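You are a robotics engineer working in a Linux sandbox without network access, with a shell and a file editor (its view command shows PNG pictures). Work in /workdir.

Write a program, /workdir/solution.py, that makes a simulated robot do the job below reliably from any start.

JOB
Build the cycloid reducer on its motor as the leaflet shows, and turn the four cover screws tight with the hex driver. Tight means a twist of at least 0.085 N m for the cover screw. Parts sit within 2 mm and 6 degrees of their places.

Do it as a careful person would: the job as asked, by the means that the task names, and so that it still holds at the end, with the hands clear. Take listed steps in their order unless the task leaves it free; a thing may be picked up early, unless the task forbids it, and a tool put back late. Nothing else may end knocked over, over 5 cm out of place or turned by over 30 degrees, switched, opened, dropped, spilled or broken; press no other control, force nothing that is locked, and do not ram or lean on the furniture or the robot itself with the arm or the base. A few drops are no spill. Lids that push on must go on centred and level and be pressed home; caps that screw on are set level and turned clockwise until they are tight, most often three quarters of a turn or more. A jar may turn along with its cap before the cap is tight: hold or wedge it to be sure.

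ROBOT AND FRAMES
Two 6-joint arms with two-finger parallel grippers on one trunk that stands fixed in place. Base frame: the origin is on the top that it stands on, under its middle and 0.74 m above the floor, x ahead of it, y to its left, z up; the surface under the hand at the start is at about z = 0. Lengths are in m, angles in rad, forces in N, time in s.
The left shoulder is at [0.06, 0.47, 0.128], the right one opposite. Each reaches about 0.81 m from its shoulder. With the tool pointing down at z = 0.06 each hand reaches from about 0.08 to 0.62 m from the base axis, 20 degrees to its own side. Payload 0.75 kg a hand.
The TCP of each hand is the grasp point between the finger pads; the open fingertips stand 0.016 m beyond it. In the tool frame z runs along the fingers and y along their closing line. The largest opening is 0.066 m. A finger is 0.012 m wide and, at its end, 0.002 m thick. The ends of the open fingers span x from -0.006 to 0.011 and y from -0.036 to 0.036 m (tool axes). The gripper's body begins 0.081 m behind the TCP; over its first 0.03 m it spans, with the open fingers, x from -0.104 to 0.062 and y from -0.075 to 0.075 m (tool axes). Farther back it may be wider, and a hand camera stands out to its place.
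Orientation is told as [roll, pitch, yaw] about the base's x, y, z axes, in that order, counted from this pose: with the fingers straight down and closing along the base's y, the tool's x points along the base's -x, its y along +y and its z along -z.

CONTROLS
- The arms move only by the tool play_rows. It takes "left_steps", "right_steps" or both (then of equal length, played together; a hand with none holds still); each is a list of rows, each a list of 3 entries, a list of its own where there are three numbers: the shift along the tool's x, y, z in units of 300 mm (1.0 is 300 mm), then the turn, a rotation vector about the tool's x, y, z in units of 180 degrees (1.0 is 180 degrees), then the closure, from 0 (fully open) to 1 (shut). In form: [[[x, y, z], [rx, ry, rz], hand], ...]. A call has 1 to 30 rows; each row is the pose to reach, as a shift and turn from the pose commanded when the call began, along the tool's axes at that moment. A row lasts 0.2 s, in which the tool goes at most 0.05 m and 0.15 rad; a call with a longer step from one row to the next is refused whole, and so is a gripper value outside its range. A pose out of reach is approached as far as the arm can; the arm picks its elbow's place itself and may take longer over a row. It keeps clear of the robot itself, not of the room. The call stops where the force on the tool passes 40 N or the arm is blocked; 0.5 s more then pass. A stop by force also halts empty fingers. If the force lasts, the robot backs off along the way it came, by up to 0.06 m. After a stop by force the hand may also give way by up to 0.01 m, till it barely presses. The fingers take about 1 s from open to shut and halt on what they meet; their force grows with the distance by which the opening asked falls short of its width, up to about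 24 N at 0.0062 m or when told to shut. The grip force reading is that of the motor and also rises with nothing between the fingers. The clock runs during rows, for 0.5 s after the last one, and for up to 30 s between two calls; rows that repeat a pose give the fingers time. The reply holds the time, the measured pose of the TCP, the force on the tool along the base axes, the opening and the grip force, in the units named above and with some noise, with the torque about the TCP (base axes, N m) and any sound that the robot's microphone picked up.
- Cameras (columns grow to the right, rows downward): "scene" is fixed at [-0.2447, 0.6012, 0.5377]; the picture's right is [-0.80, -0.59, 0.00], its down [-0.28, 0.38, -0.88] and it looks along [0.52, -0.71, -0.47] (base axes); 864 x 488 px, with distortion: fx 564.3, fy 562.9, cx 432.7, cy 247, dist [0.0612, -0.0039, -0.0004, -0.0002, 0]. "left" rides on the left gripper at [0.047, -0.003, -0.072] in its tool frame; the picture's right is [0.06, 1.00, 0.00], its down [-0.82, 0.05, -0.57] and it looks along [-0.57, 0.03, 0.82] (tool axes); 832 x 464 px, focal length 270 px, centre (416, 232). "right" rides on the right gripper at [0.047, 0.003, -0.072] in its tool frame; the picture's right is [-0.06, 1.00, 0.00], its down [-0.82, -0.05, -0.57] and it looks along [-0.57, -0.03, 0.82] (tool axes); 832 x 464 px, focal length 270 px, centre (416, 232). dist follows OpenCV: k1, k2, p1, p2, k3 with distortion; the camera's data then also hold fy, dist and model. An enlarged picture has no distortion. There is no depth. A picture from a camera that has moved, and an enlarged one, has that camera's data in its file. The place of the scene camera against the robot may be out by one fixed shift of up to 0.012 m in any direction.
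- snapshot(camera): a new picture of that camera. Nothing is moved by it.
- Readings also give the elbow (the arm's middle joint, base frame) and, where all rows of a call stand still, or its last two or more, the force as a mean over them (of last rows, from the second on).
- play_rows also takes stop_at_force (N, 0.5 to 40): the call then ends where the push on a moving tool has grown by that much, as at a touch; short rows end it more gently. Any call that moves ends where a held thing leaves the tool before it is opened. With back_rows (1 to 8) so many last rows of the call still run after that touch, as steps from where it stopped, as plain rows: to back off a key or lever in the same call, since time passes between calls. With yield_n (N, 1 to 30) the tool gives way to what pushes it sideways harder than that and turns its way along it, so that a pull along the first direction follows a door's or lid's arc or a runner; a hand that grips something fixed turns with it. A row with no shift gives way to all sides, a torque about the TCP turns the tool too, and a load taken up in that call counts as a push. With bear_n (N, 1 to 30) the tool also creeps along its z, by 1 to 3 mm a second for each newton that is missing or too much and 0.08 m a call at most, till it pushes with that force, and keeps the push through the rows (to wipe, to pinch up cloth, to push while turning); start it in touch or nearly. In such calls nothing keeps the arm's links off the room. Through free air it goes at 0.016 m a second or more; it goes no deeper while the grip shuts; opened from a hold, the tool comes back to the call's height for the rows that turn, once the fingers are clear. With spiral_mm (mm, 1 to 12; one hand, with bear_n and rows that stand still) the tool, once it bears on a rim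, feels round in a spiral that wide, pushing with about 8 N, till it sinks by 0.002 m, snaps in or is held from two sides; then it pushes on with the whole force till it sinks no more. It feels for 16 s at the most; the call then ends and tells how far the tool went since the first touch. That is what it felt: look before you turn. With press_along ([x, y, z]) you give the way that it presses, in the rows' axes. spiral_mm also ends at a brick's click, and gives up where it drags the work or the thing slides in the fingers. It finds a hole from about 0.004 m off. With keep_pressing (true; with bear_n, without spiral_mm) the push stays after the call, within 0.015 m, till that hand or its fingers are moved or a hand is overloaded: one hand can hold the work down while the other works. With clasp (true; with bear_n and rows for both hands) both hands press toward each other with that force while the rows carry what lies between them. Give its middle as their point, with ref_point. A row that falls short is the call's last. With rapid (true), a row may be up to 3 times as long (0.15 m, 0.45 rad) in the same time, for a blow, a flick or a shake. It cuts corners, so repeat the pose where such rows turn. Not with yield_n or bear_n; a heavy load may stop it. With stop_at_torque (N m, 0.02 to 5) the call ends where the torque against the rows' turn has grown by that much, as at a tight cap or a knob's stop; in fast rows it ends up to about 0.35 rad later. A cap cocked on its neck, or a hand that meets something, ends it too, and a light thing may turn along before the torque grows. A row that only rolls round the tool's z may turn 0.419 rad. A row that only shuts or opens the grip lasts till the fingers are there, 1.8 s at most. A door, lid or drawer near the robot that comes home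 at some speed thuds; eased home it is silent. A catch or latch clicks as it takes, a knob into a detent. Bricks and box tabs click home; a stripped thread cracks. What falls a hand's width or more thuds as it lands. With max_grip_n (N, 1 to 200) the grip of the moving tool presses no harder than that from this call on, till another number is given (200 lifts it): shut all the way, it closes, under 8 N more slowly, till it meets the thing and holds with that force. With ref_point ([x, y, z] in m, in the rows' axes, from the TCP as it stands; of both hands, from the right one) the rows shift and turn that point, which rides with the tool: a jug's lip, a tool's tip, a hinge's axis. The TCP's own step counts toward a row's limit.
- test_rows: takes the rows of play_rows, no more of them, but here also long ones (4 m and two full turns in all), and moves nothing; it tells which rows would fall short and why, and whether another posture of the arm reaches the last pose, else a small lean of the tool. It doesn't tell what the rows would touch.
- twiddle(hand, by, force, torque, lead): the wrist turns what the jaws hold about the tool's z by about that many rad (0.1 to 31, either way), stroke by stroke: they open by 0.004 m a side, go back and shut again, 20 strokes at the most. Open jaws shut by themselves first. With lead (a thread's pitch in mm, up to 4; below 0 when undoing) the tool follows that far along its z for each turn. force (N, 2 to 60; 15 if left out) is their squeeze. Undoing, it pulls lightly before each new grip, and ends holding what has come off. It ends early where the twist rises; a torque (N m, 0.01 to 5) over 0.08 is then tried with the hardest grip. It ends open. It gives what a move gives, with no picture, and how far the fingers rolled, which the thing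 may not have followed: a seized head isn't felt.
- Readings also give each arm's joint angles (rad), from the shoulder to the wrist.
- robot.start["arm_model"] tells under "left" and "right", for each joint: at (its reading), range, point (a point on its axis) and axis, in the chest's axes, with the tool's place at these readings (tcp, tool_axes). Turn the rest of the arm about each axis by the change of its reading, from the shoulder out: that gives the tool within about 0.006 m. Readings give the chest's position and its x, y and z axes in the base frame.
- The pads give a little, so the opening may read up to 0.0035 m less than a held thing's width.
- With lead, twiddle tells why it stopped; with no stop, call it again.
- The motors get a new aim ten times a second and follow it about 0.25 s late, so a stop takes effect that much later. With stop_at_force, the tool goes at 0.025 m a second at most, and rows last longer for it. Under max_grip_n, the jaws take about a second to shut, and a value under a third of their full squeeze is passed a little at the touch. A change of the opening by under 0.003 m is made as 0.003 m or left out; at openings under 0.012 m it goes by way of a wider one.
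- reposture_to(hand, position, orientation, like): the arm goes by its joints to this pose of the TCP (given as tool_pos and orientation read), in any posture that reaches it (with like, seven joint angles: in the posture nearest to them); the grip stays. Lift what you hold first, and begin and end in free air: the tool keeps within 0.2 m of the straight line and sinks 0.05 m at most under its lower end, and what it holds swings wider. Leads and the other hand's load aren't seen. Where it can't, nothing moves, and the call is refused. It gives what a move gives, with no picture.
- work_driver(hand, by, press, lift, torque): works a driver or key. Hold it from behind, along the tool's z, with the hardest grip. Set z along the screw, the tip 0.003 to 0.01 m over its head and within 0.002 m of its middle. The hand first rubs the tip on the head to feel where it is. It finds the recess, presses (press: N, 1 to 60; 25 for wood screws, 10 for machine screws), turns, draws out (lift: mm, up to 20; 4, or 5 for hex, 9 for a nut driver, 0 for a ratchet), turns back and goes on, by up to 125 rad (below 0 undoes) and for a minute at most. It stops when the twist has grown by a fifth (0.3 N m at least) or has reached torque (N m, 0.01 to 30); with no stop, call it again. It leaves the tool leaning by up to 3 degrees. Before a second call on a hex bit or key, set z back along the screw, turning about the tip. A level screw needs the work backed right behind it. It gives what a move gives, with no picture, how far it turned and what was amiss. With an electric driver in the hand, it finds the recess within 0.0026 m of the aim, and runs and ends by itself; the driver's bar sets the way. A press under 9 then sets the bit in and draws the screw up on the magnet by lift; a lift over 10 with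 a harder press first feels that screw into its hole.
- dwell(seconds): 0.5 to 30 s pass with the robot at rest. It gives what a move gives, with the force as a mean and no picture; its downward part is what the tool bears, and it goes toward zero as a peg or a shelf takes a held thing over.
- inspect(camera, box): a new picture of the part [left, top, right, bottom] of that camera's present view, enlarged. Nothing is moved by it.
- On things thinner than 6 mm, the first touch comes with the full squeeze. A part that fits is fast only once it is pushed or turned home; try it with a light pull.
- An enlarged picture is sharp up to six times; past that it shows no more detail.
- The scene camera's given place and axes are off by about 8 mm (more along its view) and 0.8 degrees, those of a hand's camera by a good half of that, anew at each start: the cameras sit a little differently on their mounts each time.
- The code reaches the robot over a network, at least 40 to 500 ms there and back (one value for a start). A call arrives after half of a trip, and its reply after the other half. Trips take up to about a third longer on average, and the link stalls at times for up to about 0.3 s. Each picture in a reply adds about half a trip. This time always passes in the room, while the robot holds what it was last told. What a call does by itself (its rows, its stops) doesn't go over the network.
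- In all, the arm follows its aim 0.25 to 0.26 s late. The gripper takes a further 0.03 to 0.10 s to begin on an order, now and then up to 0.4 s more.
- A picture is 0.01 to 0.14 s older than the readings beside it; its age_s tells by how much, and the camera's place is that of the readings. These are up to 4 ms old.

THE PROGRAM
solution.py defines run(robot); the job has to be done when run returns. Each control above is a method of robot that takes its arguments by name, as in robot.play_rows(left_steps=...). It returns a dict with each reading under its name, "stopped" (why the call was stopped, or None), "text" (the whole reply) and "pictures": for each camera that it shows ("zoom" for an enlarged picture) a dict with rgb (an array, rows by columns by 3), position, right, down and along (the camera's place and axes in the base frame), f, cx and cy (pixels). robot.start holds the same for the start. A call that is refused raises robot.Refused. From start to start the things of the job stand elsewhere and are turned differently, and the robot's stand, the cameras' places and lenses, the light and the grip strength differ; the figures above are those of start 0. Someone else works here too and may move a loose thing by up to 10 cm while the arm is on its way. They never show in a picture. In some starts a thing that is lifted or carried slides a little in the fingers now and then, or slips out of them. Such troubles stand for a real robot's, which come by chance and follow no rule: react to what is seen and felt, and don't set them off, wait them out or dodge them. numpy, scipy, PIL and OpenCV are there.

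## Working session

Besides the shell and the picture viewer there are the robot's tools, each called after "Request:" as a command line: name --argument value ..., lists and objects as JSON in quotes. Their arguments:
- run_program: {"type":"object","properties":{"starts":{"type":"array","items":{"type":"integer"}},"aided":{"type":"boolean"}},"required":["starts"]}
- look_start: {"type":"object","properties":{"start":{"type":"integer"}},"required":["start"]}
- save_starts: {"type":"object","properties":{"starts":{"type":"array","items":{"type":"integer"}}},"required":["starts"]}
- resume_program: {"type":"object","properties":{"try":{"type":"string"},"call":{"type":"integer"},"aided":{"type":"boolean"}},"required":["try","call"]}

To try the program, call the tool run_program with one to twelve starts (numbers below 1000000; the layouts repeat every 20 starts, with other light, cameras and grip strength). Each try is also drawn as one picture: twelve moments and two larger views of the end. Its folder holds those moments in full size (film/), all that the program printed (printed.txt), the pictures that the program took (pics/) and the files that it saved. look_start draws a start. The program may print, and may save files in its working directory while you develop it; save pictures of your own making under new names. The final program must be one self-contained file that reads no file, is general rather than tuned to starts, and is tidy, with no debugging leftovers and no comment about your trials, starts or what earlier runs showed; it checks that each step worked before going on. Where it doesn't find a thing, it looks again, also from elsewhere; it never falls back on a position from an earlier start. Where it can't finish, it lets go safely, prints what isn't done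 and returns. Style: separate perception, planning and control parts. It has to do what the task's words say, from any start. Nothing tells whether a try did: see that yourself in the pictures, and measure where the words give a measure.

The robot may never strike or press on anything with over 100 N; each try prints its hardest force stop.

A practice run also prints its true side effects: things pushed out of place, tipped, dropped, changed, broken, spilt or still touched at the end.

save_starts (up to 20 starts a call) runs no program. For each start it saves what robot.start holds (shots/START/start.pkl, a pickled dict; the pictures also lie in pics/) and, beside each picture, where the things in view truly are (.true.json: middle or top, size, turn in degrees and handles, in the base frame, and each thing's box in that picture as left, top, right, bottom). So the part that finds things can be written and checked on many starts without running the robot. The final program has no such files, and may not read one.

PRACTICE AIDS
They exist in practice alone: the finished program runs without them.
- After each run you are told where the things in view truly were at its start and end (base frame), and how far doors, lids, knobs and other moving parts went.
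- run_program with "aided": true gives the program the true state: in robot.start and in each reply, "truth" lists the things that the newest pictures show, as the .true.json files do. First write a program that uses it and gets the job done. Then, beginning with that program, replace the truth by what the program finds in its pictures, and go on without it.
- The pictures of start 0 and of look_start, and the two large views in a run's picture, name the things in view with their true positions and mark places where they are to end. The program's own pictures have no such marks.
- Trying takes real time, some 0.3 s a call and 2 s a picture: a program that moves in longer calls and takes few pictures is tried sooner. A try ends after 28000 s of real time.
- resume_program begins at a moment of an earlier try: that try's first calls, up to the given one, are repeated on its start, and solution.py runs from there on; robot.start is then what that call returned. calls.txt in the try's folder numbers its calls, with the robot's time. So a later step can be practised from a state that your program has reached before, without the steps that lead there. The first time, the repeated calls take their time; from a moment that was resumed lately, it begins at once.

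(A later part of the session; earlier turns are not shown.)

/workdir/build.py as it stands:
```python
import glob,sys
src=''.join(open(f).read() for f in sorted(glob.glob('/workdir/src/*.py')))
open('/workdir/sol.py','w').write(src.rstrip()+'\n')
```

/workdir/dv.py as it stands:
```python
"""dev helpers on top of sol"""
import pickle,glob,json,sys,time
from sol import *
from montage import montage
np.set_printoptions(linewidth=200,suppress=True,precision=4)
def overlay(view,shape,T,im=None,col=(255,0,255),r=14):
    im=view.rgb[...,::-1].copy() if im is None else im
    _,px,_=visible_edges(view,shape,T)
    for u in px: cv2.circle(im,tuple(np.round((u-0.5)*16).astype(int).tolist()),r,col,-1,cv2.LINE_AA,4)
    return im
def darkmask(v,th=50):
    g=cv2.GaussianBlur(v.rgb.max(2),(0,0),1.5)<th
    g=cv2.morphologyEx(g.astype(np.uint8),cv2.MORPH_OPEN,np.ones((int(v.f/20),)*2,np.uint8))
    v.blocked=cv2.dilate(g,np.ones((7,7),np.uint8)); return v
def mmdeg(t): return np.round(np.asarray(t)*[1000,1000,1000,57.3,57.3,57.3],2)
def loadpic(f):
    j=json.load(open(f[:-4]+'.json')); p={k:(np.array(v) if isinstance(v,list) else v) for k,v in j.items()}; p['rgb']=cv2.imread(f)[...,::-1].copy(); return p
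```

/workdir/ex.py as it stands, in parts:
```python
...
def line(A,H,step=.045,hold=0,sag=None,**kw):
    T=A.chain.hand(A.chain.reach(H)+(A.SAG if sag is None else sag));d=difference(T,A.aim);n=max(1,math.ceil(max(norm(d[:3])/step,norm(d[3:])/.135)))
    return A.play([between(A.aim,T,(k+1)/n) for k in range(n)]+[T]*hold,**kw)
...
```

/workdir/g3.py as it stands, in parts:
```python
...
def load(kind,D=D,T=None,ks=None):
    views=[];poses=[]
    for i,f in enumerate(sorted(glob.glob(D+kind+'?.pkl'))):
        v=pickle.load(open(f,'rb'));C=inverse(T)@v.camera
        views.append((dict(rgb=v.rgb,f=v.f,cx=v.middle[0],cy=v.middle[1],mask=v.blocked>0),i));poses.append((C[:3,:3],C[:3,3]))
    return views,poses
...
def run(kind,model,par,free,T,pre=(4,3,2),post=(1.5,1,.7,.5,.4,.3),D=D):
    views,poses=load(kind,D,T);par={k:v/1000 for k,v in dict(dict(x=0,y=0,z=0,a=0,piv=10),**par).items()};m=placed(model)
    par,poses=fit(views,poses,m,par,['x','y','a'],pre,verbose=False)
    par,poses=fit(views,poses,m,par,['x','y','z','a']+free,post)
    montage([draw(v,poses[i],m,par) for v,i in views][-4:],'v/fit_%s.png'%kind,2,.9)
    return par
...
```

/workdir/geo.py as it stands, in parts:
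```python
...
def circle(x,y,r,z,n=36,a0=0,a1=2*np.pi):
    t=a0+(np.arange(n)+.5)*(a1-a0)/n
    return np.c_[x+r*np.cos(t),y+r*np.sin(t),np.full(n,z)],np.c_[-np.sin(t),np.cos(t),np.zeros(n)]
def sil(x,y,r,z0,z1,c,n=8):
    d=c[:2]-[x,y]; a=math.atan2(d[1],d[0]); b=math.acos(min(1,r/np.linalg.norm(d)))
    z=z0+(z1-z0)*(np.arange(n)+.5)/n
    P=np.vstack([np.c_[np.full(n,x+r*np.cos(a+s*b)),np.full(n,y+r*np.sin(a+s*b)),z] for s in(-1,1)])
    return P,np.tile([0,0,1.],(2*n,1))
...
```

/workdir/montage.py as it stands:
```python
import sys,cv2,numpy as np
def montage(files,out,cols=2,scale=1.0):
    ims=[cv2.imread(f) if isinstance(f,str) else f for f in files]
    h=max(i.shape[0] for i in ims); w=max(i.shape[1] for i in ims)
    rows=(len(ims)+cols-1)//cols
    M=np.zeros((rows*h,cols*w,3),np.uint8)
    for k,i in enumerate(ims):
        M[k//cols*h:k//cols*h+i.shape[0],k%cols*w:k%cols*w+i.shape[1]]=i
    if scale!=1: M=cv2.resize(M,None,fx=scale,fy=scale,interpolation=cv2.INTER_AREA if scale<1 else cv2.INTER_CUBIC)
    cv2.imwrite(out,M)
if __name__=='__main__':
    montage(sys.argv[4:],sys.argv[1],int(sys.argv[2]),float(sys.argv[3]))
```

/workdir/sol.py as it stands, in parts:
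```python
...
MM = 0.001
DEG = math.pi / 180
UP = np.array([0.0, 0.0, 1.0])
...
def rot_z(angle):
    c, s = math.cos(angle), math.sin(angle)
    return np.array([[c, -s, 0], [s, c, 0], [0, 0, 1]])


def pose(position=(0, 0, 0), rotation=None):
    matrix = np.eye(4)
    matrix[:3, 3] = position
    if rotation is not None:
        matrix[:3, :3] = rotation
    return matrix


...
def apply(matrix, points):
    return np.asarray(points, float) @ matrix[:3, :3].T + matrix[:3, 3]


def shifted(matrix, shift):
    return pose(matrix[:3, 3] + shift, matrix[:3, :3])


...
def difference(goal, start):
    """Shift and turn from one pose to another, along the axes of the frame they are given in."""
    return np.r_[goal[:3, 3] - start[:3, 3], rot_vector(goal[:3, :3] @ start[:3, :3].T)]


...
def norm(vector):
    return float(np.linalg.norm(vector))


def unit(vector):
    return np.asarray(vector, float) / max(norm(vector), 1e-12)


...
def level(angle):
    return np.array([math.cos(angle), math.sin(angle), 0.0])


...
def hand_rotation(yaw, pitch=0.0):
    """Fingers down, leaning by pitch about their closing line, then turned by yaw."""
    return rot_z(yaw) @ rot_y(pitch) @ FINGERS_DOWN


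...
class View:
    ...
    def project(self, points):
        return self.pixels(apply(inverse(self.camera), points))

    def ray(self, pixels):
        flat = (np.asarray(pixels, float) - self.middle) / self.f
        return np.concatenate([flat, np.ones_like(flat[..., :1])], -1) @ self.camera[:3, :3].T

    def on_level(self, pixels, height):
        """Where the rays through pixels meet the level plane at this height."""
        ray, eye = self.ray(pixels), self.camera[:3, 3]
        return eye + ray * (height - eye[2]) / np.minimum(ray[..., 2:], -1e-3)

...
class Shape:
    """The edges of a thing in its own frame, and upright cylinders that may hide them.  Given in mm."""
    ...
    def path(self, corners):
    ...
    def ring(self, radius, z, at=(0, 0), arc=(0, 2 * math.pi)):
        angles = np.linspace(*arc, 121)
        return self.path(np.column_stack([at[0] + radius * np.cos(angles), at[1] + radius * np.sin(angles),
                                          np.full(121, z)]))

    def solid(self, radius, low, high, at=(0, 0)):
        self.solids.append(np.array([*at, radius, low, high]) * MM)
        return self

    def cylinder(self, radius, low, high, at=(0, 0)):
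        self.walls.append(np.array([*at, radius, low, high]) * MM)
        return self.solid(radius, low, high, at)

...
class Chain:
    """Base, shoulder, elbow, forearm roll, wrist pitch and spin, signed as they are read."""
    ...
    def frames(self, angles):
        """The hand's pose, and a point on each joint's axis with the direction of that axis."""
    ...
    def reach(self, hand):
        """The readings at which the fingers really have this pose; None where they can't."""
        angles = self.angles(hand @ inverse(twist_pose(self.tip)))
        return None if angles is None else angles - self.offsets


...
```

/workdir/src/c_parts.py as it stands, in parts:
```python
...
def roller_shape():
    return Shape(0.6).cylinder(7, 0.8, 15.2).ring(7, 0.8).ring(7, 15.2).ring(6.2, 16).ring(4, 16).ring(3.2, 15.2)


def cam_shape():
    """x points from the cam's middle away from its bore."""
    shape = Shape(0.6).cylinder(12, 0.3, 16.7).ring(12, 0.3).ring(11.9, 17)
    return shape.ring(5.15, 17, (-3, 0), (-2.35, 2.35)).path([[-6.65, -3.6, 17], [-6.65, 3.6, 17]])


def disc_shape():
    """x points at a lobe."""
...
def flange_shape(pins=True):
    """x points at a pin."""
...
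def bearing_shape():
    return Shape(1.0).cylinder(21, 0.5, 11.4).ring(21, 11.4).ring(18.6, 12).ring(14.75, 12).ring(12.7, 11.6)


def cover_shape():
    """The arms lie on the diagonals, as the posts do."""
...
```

View /workdir/v/m1.png

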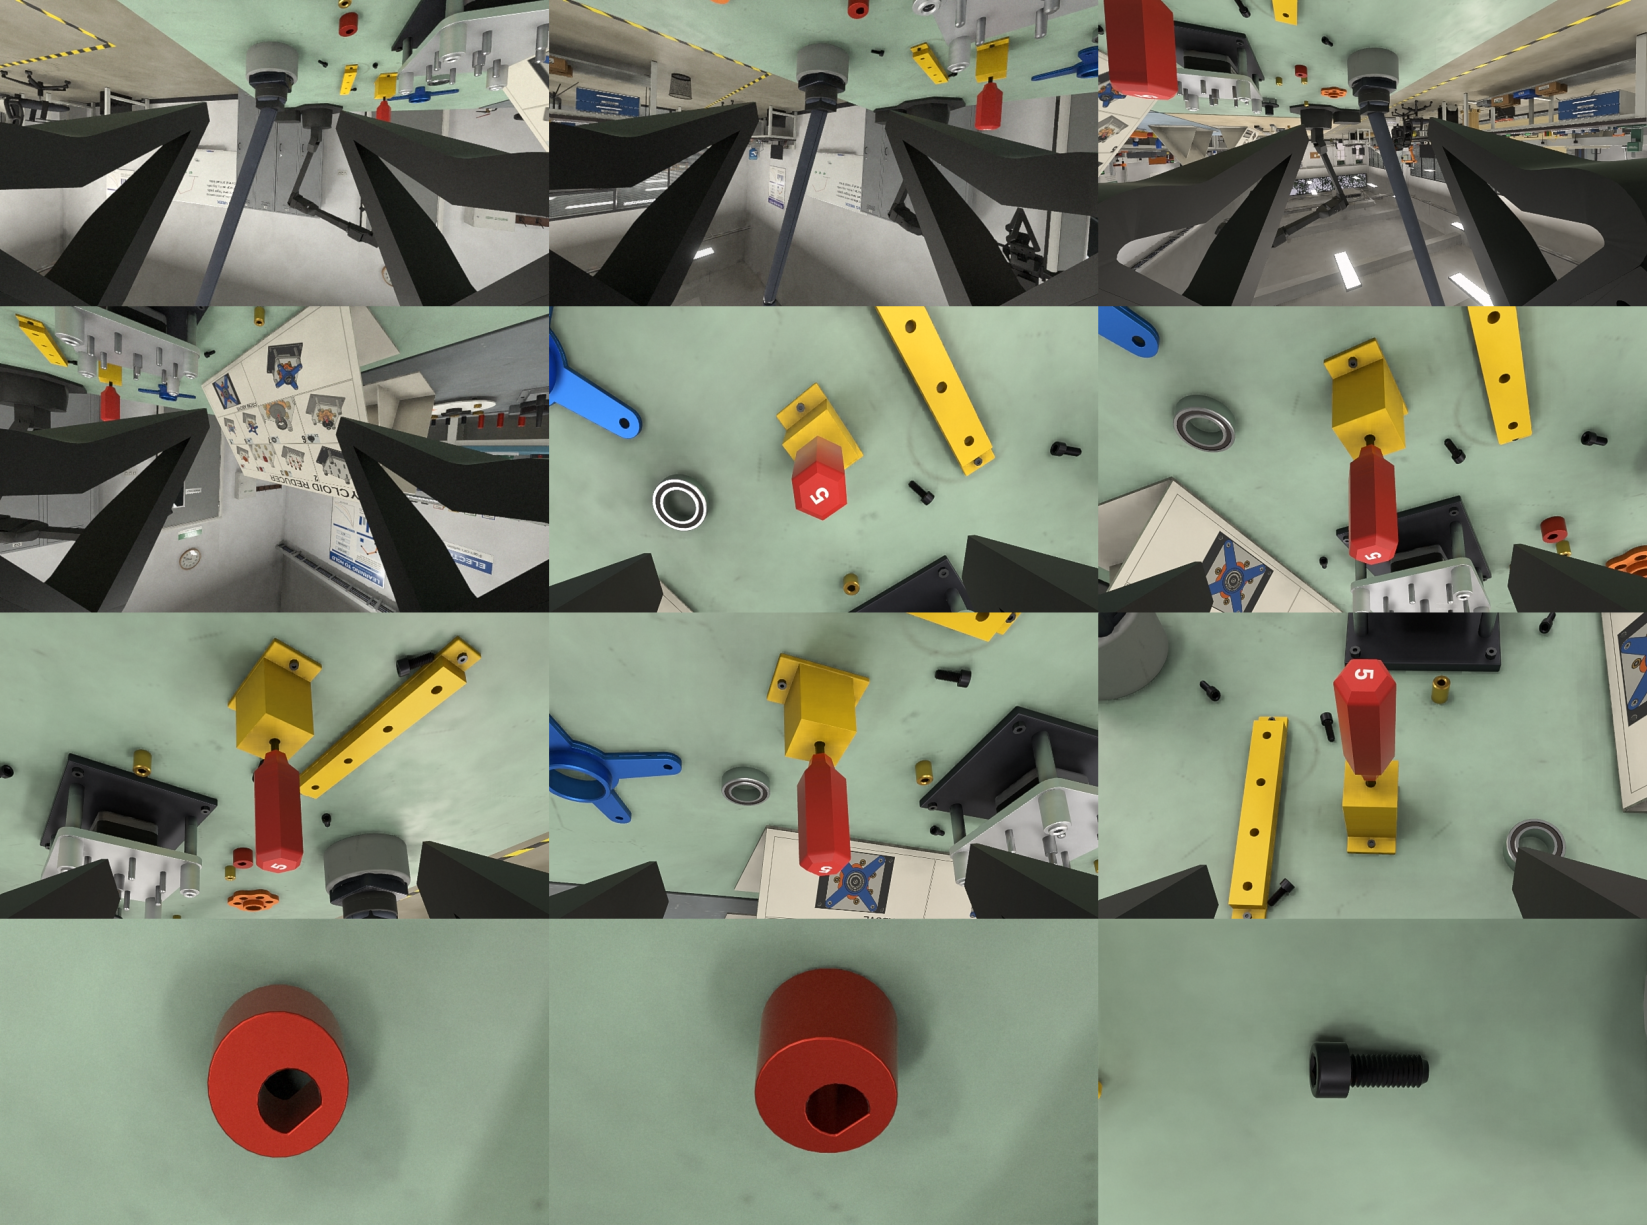

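```bash
cd /workdir; cat > g5.py <<'E'
from g3 import *
D='runs/014_start1/'
def tri(obs):
    A=np.zeros((3,3));b=np.zeros(3)
    for n,u in obs:
        v=pickle.load(open(D+n+'.pkl','rb'));d=unit(v.ray(np.array(u,float)));P=np.eye(3)-np.outer(d,d);A+=P;b+=P@v.camera[:3,3]
    return np.linalg.solve(A,b)
def px(x,y,col,row): return ((x-549*col)/.66,(y-306*row)/.66)
top=tri([('stand0',px(820,494,1,1)),('stand1',px(1374,555,2,1)),('stand2',px(278,866,0,2)),('stand3',px(824,869,1,2)),('stand4',px(1364,675,2,2))]);print('top',top*1000)
print('hole',tri([('stand1',px(1369,440,2,1)),('stand2',px(275,745,0,2)),('stand3',px(820,747,1,2)),('stand4',px(1371,783,2,2))])*1000)
print('rack h0',tri([('stand0',px(969,441,1,1)),('stand2',px(315,787,0,2)),('stand4',px(1267,735,2,2))])*1000,tri([('stand2',px(436,689,0,2)),('stand4',px(1247,886,2,2))])*1000)
def cam(p,c):
    a=math.acos(-p['fl']/p['r']);y=math.sqrt(p['r']**2-p['fl']**2)
    return {'o':circle(0,0,p['R'],p['H']-p['c'],60),'s':sil(0,0,p['R'],.001,p['H']-.001,c),'f':circle(0,0,p['R'],p['c'],60),'b':circle(-p['e'],0,p['r'],p['H'],30,-a,a),'d':line([-p['e']-p['fl'],-y*.8,p['H']],[-p['e']-p['fl'],y*.8,p['H']],10)},[(0,0,p['R'],0,p['H']-.0008)]
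for a in (150,):
    run('cam',cam,dict(R=12,H=17,c=.3,e=3,r=5.2,fl=3.7),'R c e r fl'.split(),pose([.130,.0715,0],rot_z(a*DEG)),pre=(3,2,1.5,1,1),post=(.7,.5,.4,.3,.2),D=D)
def driver(p,c):
    E={};cs=[level(k*np.pi/3) for k in range(7)]
    for k in range(6):
        a,b=cs[k],cs[k+1];n=unit(a+b)
        E['top#%d'%k]=line(a*p['r2']+UP*p['H'],b*p['r2']+UP*p['H'],8)
        E['sh#%d'%k]=line(a*p['r']+UP*p['h2'],b*p['r']+UP*p['h2'],8)
        E['v#%d'%k]=line(a*p['r']+UP*p['h1'],a*p['r']+UP*p['h2'],14)
        E['lo#%d'%k]=line(a*p['r']+UP*p['h1'],b*p['r']+UP*p['h1'],8)
        E['ft#%d'%k]=line(a*p['r0']+UP*p['h0'],b*p['r0']+UP*p['h0'],4)
    for k in range(4):
        R=rot_z(k*np.pi/2+p['sa']*20);E['st#%d'%k]=line(R@[p['s'],-p['s'],p['sh']]+[p['sx'],p['sy'],0],R@[p['s'],p['s'],p['sh']]+[p['sx'],p['sy'],0],12)
    E['ho']=circle(p['sx'],p['sy'],p['hr'],p['sh'],16)
    return E,[(0,0,p['r']*.86,p['h1'],p['h2']),(0,0,p['r0'],p['h0'],p['H']-.0005)]
run('stand',driver,dict(r=15.5,r2=12,H=130,h2=125,h1=66,r0=8,h0=55,s=18,sh=45,sa=0,sx=0,sy=0,hr=5,piv=80),'r r2 H h2 h1 r0 h0 s sh sa sx sy hr'.split(),pose([*top[:2],0],rot_z(30*DEG)),pre=(2,),post=(4,3,2,2,1.5,1,.7,.5),D=D)
ims=[]
for k in range(3):
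    v=pickle.load(open(D+'pole%d.pkl'%k,'rb'));im=v.rgb[...,::-1].copy()
    for z,r,x in((0,.047,0),(.04,.047,0),(.075,.033,0),(.1,.015,0),(.2,.015,-.02),(.3,.015,-.04),(.5,.015,-.08)):
        for u in v.project(circle(x,0,r,z)[0]): cv2.circle(im,tuple(u.astype(int).tolist()),1,(255,0,255),-1)
    ims.append(im[:,250:650])
montage(ims,'v/fit_pole.png',3,1.2)
E
python3 g5.py 2>&1 | cut -c1-250;  python3 montage.py v/m1.png 1 0.9 v/fit_stand.png v/fit_pole.png
```

```text
top [ 235.3204 -157.2494  130.0115]
hole [ 234.9567 -157.5588   46.7688]
rack h0 [150.3105 -93.3544  12.5641] [ 144.8879 -216.2485    6.2913]
  b          n=120 med 0.003 mad 0.031
  d          n=40 med 0.001 mad 0.031
  f          n=114 med -0.000 mad 0.020
  o          n=240 med 0.000 mad 0.025
  s          n=61 med -0.006 mad 0.079
{'x': -1.14, 'y': 1.32, 'z': -2.65, 'a': 1.24, 'R': 12.12, 'c': 0.12, 'e': 3.04, 'r': 5.6, 'fl': 4.01}
  ho         n=51 med -0.022 mad 0.045
  lo         n=108 med -0.030 mad 0.246
  sh         n=201 med 0.011 mad 0.232
  st         n=70 med 0.009 mad 0.400
  top        n=234 med -0.029 mad 0.070
  v          n=164 med -0.000 mad 0.130
{'x': 0.03, 'y': 0.23, 'z': 1.16, 'a': 24.88, 'r': 15.35, 'r2': 11.06, 'H': 128.64, 'h2': 125.2, 'h1': 69.6, 'r0': 8.0, 'h0': 55.0, 's': 19.44, 'sh': 43.71, 'sa': -25.23, 'sx': -0.49, 'sy': -0.11, 'hr': 3.37}
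```

View /workdir/v/m1.png

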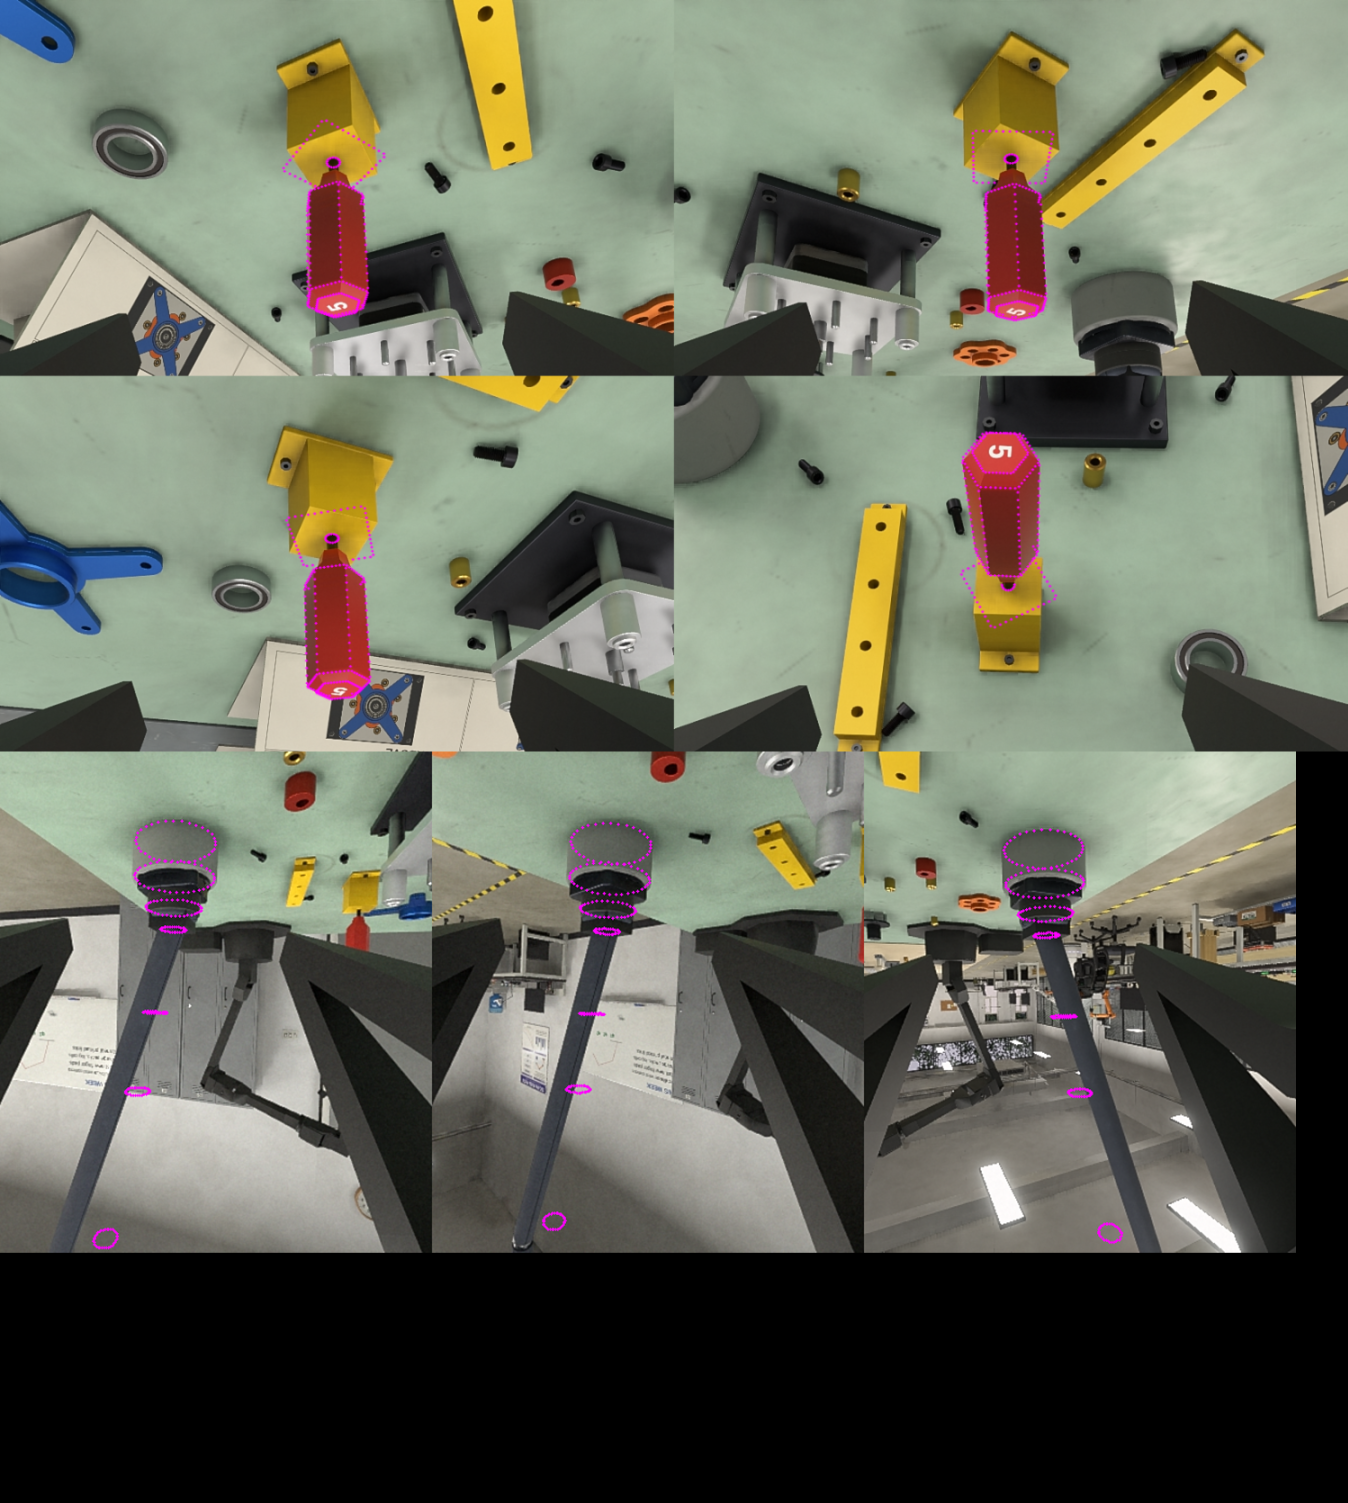

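```bash
cd /workdir
python3 - <<'E'
import re
s=open('/workdir/src/c_parts.py').read()
s=s.replace("return shape.ring(5.15, 17, (-3, 0), (-2.35, 2.35)).path([[-6.65, -3.6, 17], [-6.65, 3.6, 17]])","return shape.ring(5.55, 17, (-3, 0), (-2.37, 2.37)).path([[-7, -3.7, 17], [-7, 3.7, 17]])")
s+='''def screw_shape():
    """z runs from the tip to the head."""
    return Shape(0.5).cylinder(2.9, 0.6, 16).cylinder(5, 16, 21.6).ring(2.4, 0).ring(5, 16.1).ring(5, 21.5)


def driver_shape():
    """z runs from the tip to the handle, x through a corner of the handle."""
    shape = Shape(1.2).solid(13.2, 66, 122).solid(9.4, 52, 125.6)
    corners = np.array([level(k * math.pi / 3) for k in range(7)])
    for radius, height in ((11.1, 126), (15.4, 122.4), (15.4, 66.5)):
        shape.path(radius * corners + height * UP)
    for corner in corners[:6]:
        shape.path([15.4 * corner + 67 * UP, 15.4 * corner + 122 * UP])
    return shape


def slab(low, high, radius, half=(0, 0), at=(0, 0), turn=0.0):
    """An upright block with rounded corners, from mm: its middle as a pose, its half sizes and its rounding."""
    return pose(np.array([*at, (low + high) / 2]) * MM, rot_z(turn)), np.array([*half, (high - low) / 2]) * MM, radius * MM


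class Kind:
    """What is known of one kind of part; lengths are given in mm.

    period is the turn after which it looks the same (0 for a round thing).  The fingers take it where it is
    width across, with their tips at floor.
    """

    def __init__(self, name, shape, slabs, period, width, floor):
        self.name, self.shape, self.slabs, self.period = name, shape, slabs, period * DEG
        self.width, self.floor = width * MM, floor * MM
        rim = np.array([level(k * math.pi / 6) for k in range(12)])
        self.points = np.vstack([apply(middle, rim * radius + np.sign(rim) * half * (share, share, 0) + end * half * UP)
                                 for middle, half, radius in slabs for end in (-1, 1)
                                 for share in ((1, 0.75, 0.5) if half[0] else (1,))])
        self.height = self.points[:, 2].max()
        self.middle = self.height / 2 * UP
        self.size = np.linalg.norm(self.points - self.middle, axis=1).max()


ROLLER = Kind("roller", roller_shape(), [slab(0, 16, 7)], 0, 14, 4.5)
CAM = Kind("cam", cam_shape(), [slab(0, 17, 12)], 360, 24, 6)
DISC = Kind("disc", disc_shape(), [slab(0, 7.6, 39.5), slab(0, 16.6, 16)], 60, 32, 9.6)
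FLANGE = Kind("flange", flange_shape(), [slab(0, 21.3, 30), slab(0, 50, 12.5)], 60, 25, 31)
BEARING = Kind("bearing", bearing_shape(), [slab(0, 12, 21)], 0, 42, 3)
COVER = Kind("cover", cover_shape(), [slab(0, 6.8, 10.5, (73.5, 0), turn=k * math.pi / 4) for k in (1, 3)]
             + [slab(0, 6.8, 27.5), slab(0, 20, 25)], 90, 50, 9.5)
SCREW = Kind("screw", screw_shape(), [slab(0, 16, 3), slab(16, 22, 5)], 0, 10, 16.5)
DRIVER = Kind("driver", driver_shape(), [slab(0, 55, 3), slab(52, 66, 9), slab(66, 126, 15.4)], 60, 26.7, 85)


'''
open('/workdir/src/c_parts.py','w').write(s)
E
cat > src/e_plan.py <<'E'
# ======================================================================================
# Planning: keeping clear of things
# ======================================================================================


@functools.lru_cache(64)
def hand_spheres(opening):
    """Spheres (x, y, z, radius; hand frame) that fill the gripper at this opening."""
    spheres = []
    for z in (17, 13, 8, 2, -5, -13, -22, -32, -43, -55, -68):
        back, front, inner, outer = (np.interp(-z, (-17, 8, 50, 81), edge) for edge in (
            (-1.5, -10.5, -25, -25), (8.6, 13.4, 22, 25), (0, 2.5, 5, 5), (1.8, 12.9, 32, 30)))
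        spheres += [(x, side * (opening / 2 / MM + y), z, 0 if z > -10 else 3)
                    for x in np.linspace(back, front, 3) for y in (inner, outer) for side in (-1, 1)]
    spheres += [(x, y, -98, 22) for x in (-4, 24) for y in (-60, -30, 0, 30, 60)]
    spheres += [(47, 0, -92, 17), (-80, 0, -125, 35), (-42, 0, -112, 22), (0, 0, -140, 38), (0, 0, -200, 45)]
    return np.array(spheres) * MM


class Obstacles:
    """The bench top and a set of slabs."""

    def __init__(self, slabs):
        self.middles = np.array([middle for middle, _, _ in slabs])
        self.halves = np.array([half for _, half, _ in slabs])
        self.radii = np.array([radius for _, _, radius in slabs])

    def distances(self, points, chosen=slice(None)):
        """From each chosen slab (rows) to each point (columns)."""
        middles = self.middles[chosen]
        beyond = np.abs((points - middles[:, None, :3, 3]) @ middles[:, :3, :3]) - self.halves[chosen, None]
        x, y, up = np.moveaxis(beyond, 2, 0)
        out = np.hypot(np.maximum(x, 0), np.maximum(y, 0)) + np.minimum(np.maximum(x, y), 0) - self.radii[chosen, None]
        return np.hypot(np.maximum(out, 0), np.maximum(up, 0)) + np.minimum(np.maximum(out, up), 0)

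    def gaps(self, points, radii=0.0, bench=True):
        """How much room each of these spheres has, counted up to 0.05 m."""
        middle = points.mean(0)
        near = self.distances(middle[None])[:, 0] < (np.linalg.norm(points - middle, axis=1) + radii).max() + 0.05
        room = self.distances(points, near).min(0, initial=1.0)
        return np.minimum((np.minimum(room, points[:, 2]) if bench else room) - radii, 0.05)

    def hand_gaps(self, hand, opening):
        spheres = hand_spheres(round(opening, 3))
        return self.gaps(apply(hand, spheres[:, :3]), spheres[:, 3])

    def arm_gap(self, chain, angles, opening, load=None):
        """The least room of the arm, its hand and the points (hand frame) of what that holds."""
        hand, joints, _ = chain.frames(angles + chain.offsets)
        forearm = joints[2] + np.linspace(0, 0.85, 6)[:, None] * (joints[3] - joints[2])
        gap = min(self.hand_gaps(hand, opening).min(), self.gaps(forearm, 0.04).min())
        return gap if load is None else min(gap, self.gaps(apply(hand, load)).min())


def strain(chain, angles):
    """0 for an easy posture, growing toward the joints' ends and the singular postures; inf beyond."""
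    if angles is None:
        return math.inf
    room = np.r_[angles - chain.LOW, chain.HIGH - angles, angles[2] - chain.BEND - 0.1, angles[4] - 0.15]
    return math.inf if room.min() < 0.08 else float(np.sum(np.maximum(1 - room / 0.5, 0) ** 2))


def row_steps(chain, start, goal, shift=0.04, turn=0.12):
    """The joint angles on the straight way from start to goal, at most this shift and turn apart."""
    hands = [chain.hand(start + share * (goal - start)) for share in np.linspace(0, 1, 7)]
    steps = [difference(a, b) for a, b in zip(hands, hands[1:])]
    count = max(1, math.ceil(6 * max(max(norm(step[:3]) / shift, norm(step[3:]) / turn) for step in steps)))
    return [start + (k + 1) / count * (goal - start) for k in range(count)]


def raised(chain, angles, lift):
    """The posture with the hand lifted, and drawn in toward the shoulder as far as that takes."""
    hand = shifted(chain.hand(angles), lift * UP)
    inward = unit((chain.shoulder - hand[:3, 3]) * (1, 1, 0))
    for pull in np.arange(0, 0.2, 0.01):
        higher = chain.angles(shifted(hand, pull * inward))
        if strain(chain, higher) < math.inf and np.abs(higher - angles).max() < 1.5:
            return higher
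    return angles


def plan_route(obstacles, chain, start, goal, opening, load=None):
    """Corners (joint angles) of a clear way from start to goal, or None."""
    ends = [(chain.hand(end)[:3, 3], obstacles.arm_gap(chain, end, opening, load)) for end in (start, goal)]

    @functools.cache
    def shortfall(a, b):
        worst = 0.0
        for angles in row_steps(chain, np.array(a), np.array(b), 0.012, 0.07):
            place = chain.hand(angles)[:3, 3]
            wanted = min([0.022] + [0.8 * gap - 0.001 + 0.25 * norm(place - end) for end, gap in ends])
            worst = max(worst, wanted - obstacles.arm_gap(chain, angles, opening, load))
            if worst > 0.015:
                break
        return worst

    def length(corners):
        return sum(norm((np.array(b) - a) * (3, 3, 2, 0.7, 1, 0.5)) for a, b in zip(corners, corners[1:]))

    lifts = (0, 0.03, 0.07, 0.12, 0.18)
    firsts, lasts = ({tuple(raised(chain, end, lift) if lift else end) for lift in lifts} for end in (start, goal))
    middles = [[]] + [[tuple(np.r_[base, -0.35, 1.6, 0, 1.6, (start[5] + goal[5]) / 2])]
                      for base in (start[0], goal[0], (start[0] + goal[0]) / 2, 0.5)]
    routes = sorted(([tuple(start), first, *middle, last, tuple(goal)]
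                     for first in firsts for last in lasts for middle in middles), key=length)
    for allowed in (0.0, 0.007, 0.014):
        for corners in routes:
            legs = [(a, b) for a, b in zip(corners, corners[1:]) if a != b]
            if all(shortfall(a, b) <= allowed for a, b in legs):
                return [np.array(b) for _, b in legs]
    return None


# ======================================================================================
# Planning: views and grasps
# ======================================================================================

PAD = np.array([3.0, 0, 14.0]) * MM
PLAY = 0.009


def vantage(chain, mount, point, rotation, distance, off_axis=14 * DEG):
    """The joint angles at which the camera sees the point from this distance, clear of the fingers."""
    sight = mount[:3, 3] + distance * np.array([-math.sin(off_axis), 0, math.cos(off_axis)])
    return chain.reach(pose(point - rotation @ sight, rotation))


def grasp_pose(kind, yaw, pitch):
    """The hand in the frame of a standing part."""
    rotation = hand_rotation(yaw, pitch)
    height = kind.floor + 3 * MM * math.cos(pitch) + 5 * MM * abs(math.sin(pitch))
    return pose(height * UP - rotation @ PAD, rotation)


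def approach_cost(obstacles, chain, hand, opening, rise):
    """How awkward it is to come straight down to this pose from rise above it; inf where it can't be done."""
    postures = [chain.reach(shifted(hand, lift * UP)) for lift in (rise, rise / 2, 0)]
    cost = max(strain(chain, angles) for angles in postures)
    if cost == math.inf or np.abs(postures[0] - postures[-1]).max() > 0.8:
        return math.inf
    depth = -hand_spheres(round(opening, 3))[:, 2]
    wanted = np.interp(depth, (-0.017, 0.0, 0.08), (0.001, 0.003, 0.007))
    spare = min((obstacles.hand_gaps(shifted(hand, lift * UP), opening) / wanted).min() for lift in (0, 0.012, rise))
    if spare < 0.3 or obstacles.arm_gap(chain, postures[0], opening) < 0.001:
        return math.inf
    return cost + 1.5 * max(0.0, 1.5 - spare) ** 2 + 0.1 * abs(postures[-1][3])


E
python3 build.py; cat > t5.py <<'E'
from dv import *
ch=Chain('left');O=Obstacles([slab(0,60,0,(63,63),(270,70))]+[slab(0,16,7,at=(100+20*k,200)) for k in range(40)])
q=ch.reach(pose([.3,.1,.15],hand_rotation(-1)))
for f in (lambda:O.arm_gap(ch,q,.02),lambda:approach_cost(O,ch,pose([.3,.1,.1],hand_rotation(-1)),.02,.04),lambda:ch.reach(pose([.3,.1,.15],hand_rotation(-1))),lambda:plan_route(O,ch,ch.reach(pose([.2,.3,.05],hand_rotation(-1))),q,.02)):
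    t=time.time();r=[f() for _ in range(10)];print((time.time()-t)*100,'ms',r[0])
E
python3 t5.py
```

```text
0.3660440444946289 ms 0.05
1.0576248168945312 ms 0.0
0.030469894409179688 ms [ 0.9954  0.2973  1.4331 -0.      1.4112 -0.0046]
12.156343460083008 ms [array([ 0.9954,  0.2973,  1.4331, -0.    ,  1.4112, -0.0046])]
```

```bash
cd /workdir; cat > t6.py <<'E'
from dv import *
mo=pickle.load(open('v/motors.pkl','rb'));print(type(mo))
for n in range(20):
    res,T=pickle.load(open('v/sv%d.pkl'%n,'rb'))[:2]
    L=[t for k,t in T if k[0]=='leaflet'];D=[t for k,t in T if k[0]=='driver']
    for f in glob.glob('shots/%d/pics/*.true.json'%n):
        d=json.load(open(f)); d=d if isinstance(d,list) else d.get('things',d)
        L+=[t for t in d if t['name']=='leaflet'];D+=[t for t in d if 'driver' in t['name']]
    print(n,[(t['centre'],t['size'],t['yaw']) for t in L[:1]],[(t['centre'][:2],t['yaw'],t['tilt']) for t in D[:1]])
v=pickle.load(open('runs/014_start1/leaf0.pkl','rb'))
cv2.imwrite('v/m1.png',v.rgb[...,::-1])
E
python3 t6.py | cut -c1-200
```

```text
<class 'dict'>
0 [] []
1 [] []
2 [] []
3 [] []
4 [] []
5 [] []
6 [] []
7 [] [([0.285, -0.205], -90.0, 0)]
8 [([0.532, -0.011, 0.133], [0.42, 0.193, 0.265], -90.0)] [([0.235, -0.255], -90.0, 0)]
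9 [] [([0.335, -0.255], -90.0, 0)]
10 [] []
11 [([0.584, 0.02, 0.133], [0.42, 0.193, 0.265], -90.0)] [([0.285, -0.205], -90.0, 0)]
12 [] [([0.335, -0.255], -90.0, 0)]
13 [([0.584, 0.02, 0.133], [0.42, 0.193, 0.265], -90.0)] [([0.285, -0.205], -90.0, 0)]
14 [] []
15 [([0.527, 0.005, 0.133], [0.42, 0.193, 0.265], -93.0)] [([0.235, -0.255], -90.0, 0)]
16 [] [([0.335, -0.155], -90.0, 0)]
17 [([0.534, 0.02, 0.133], [0.42, 0.193, 0.265], -90.0)] [([0.235, -0.205], -90.0, 0)]
18 [] []
19 [] [([0.285, -0.255], -90.0, 0)]
```

View /workdir/v/m1.png

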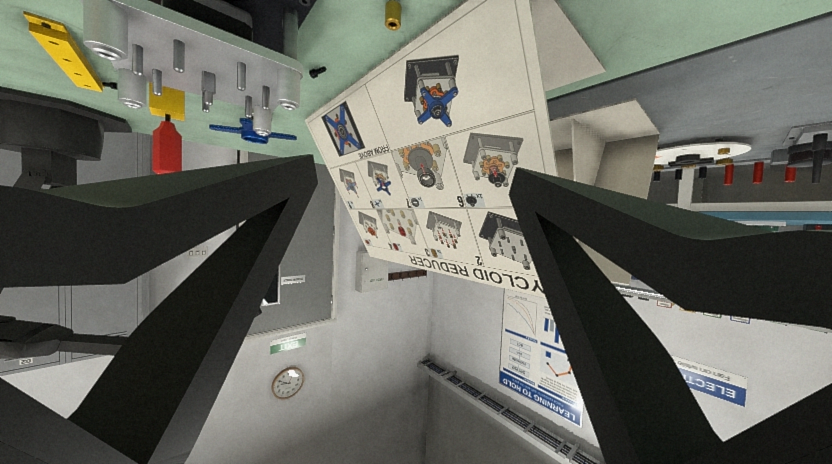

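```bash
cd /workdir; cat > t6.py <<'E'
from dv import *
v=pickle.load(open('runs/014_start1/leaf0.pkl','rb'))
a=v.on_level([306,120],0.);b=v.on_level([450,14],0.);print(a,b,v.on_level([605,70],0.))
r=v.ray([369,256]);c=v.camera[:3,3];print(c+r*(a[1]-c[1])/r[1])
v=pickle.load(open('runs/014_start1/stand4.pkl','rb'))
def px(x,y,col,row): return ((x-549*col)/.66,(y-306*row)/.66)
print('base corners',v.on_level([px(1346,668,2,2),px(1500,668,2,2)],0.003))
v2=pickle.load(open('runs/014_start1/stand2.pkl','rb'))
def tri(obs):
    A=np.zeros((3,3));b=np.zeros(3)
    for w,u in obs:
        d=unit(w.ray(np.array(u,float)));P=np.eye(3)-np.outer(d,d);A+=P;b+=P@w.camera[:3,3]
    return np.linalg.solve(A,b)*1000
for u,w in(((315,787),(1267,735)),((348,761),(1260,781)),((387,729),(1254,832)),((436,689),(1247,886)),((462,656),(1247,915))): print(tri([(v2,px(*u,0,2)),(v,px(*w,2,2))]))
v0=pickle.load(open('runs/014_start1/stand0.pkl','rb'))
for u,w in(((315,787),(969,441)),((348,761),(941,387)),((387,729),(910,326))): print(tri([(v2,px(*u,0,2)),(v0,px(*w,1,1))]))
print(v2.on_level([px(472,638,0,2),px(481,655,0,2)],.003),v0.on_level([px(968,476,1,1),px(995,460,1,1)],.003))
E
python3 t6.py | cut -c1-200
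```

```text
[ 0.4244 -0.157   0.    ] [0.4309 0.2029 0.    ] [0.6209 0.2666 0.    ]
[ 0.569 -0.157  0.264]
base corners [[ 0.2043 -0.0173  0.003 ]
 [ 0.3324 -0.0173  0.003 ]]
[145.5485 -86.8256   6.1858]
[ 144.5204 -129.2297    6.0393]
[ 145.1355 -173.0144    6.5323]
[ 144.8879 -216.2485    6.2913]
[ 144.1494 -236.0001   -2.5532]
[151.7517 -93.6047  12.6347]
[ 151.8239 -136.2138   13.6084]
[ 151.5036 -177.7283   13.2573]
[[ 0.1553 -0.2496  0.003 ]
 [ 0.1399 -0.2454  0.003 ]] [[ 0.1625 -0.0674  0.003 ]
 [ 0.1409 -0.0663  0.003 ]]
```

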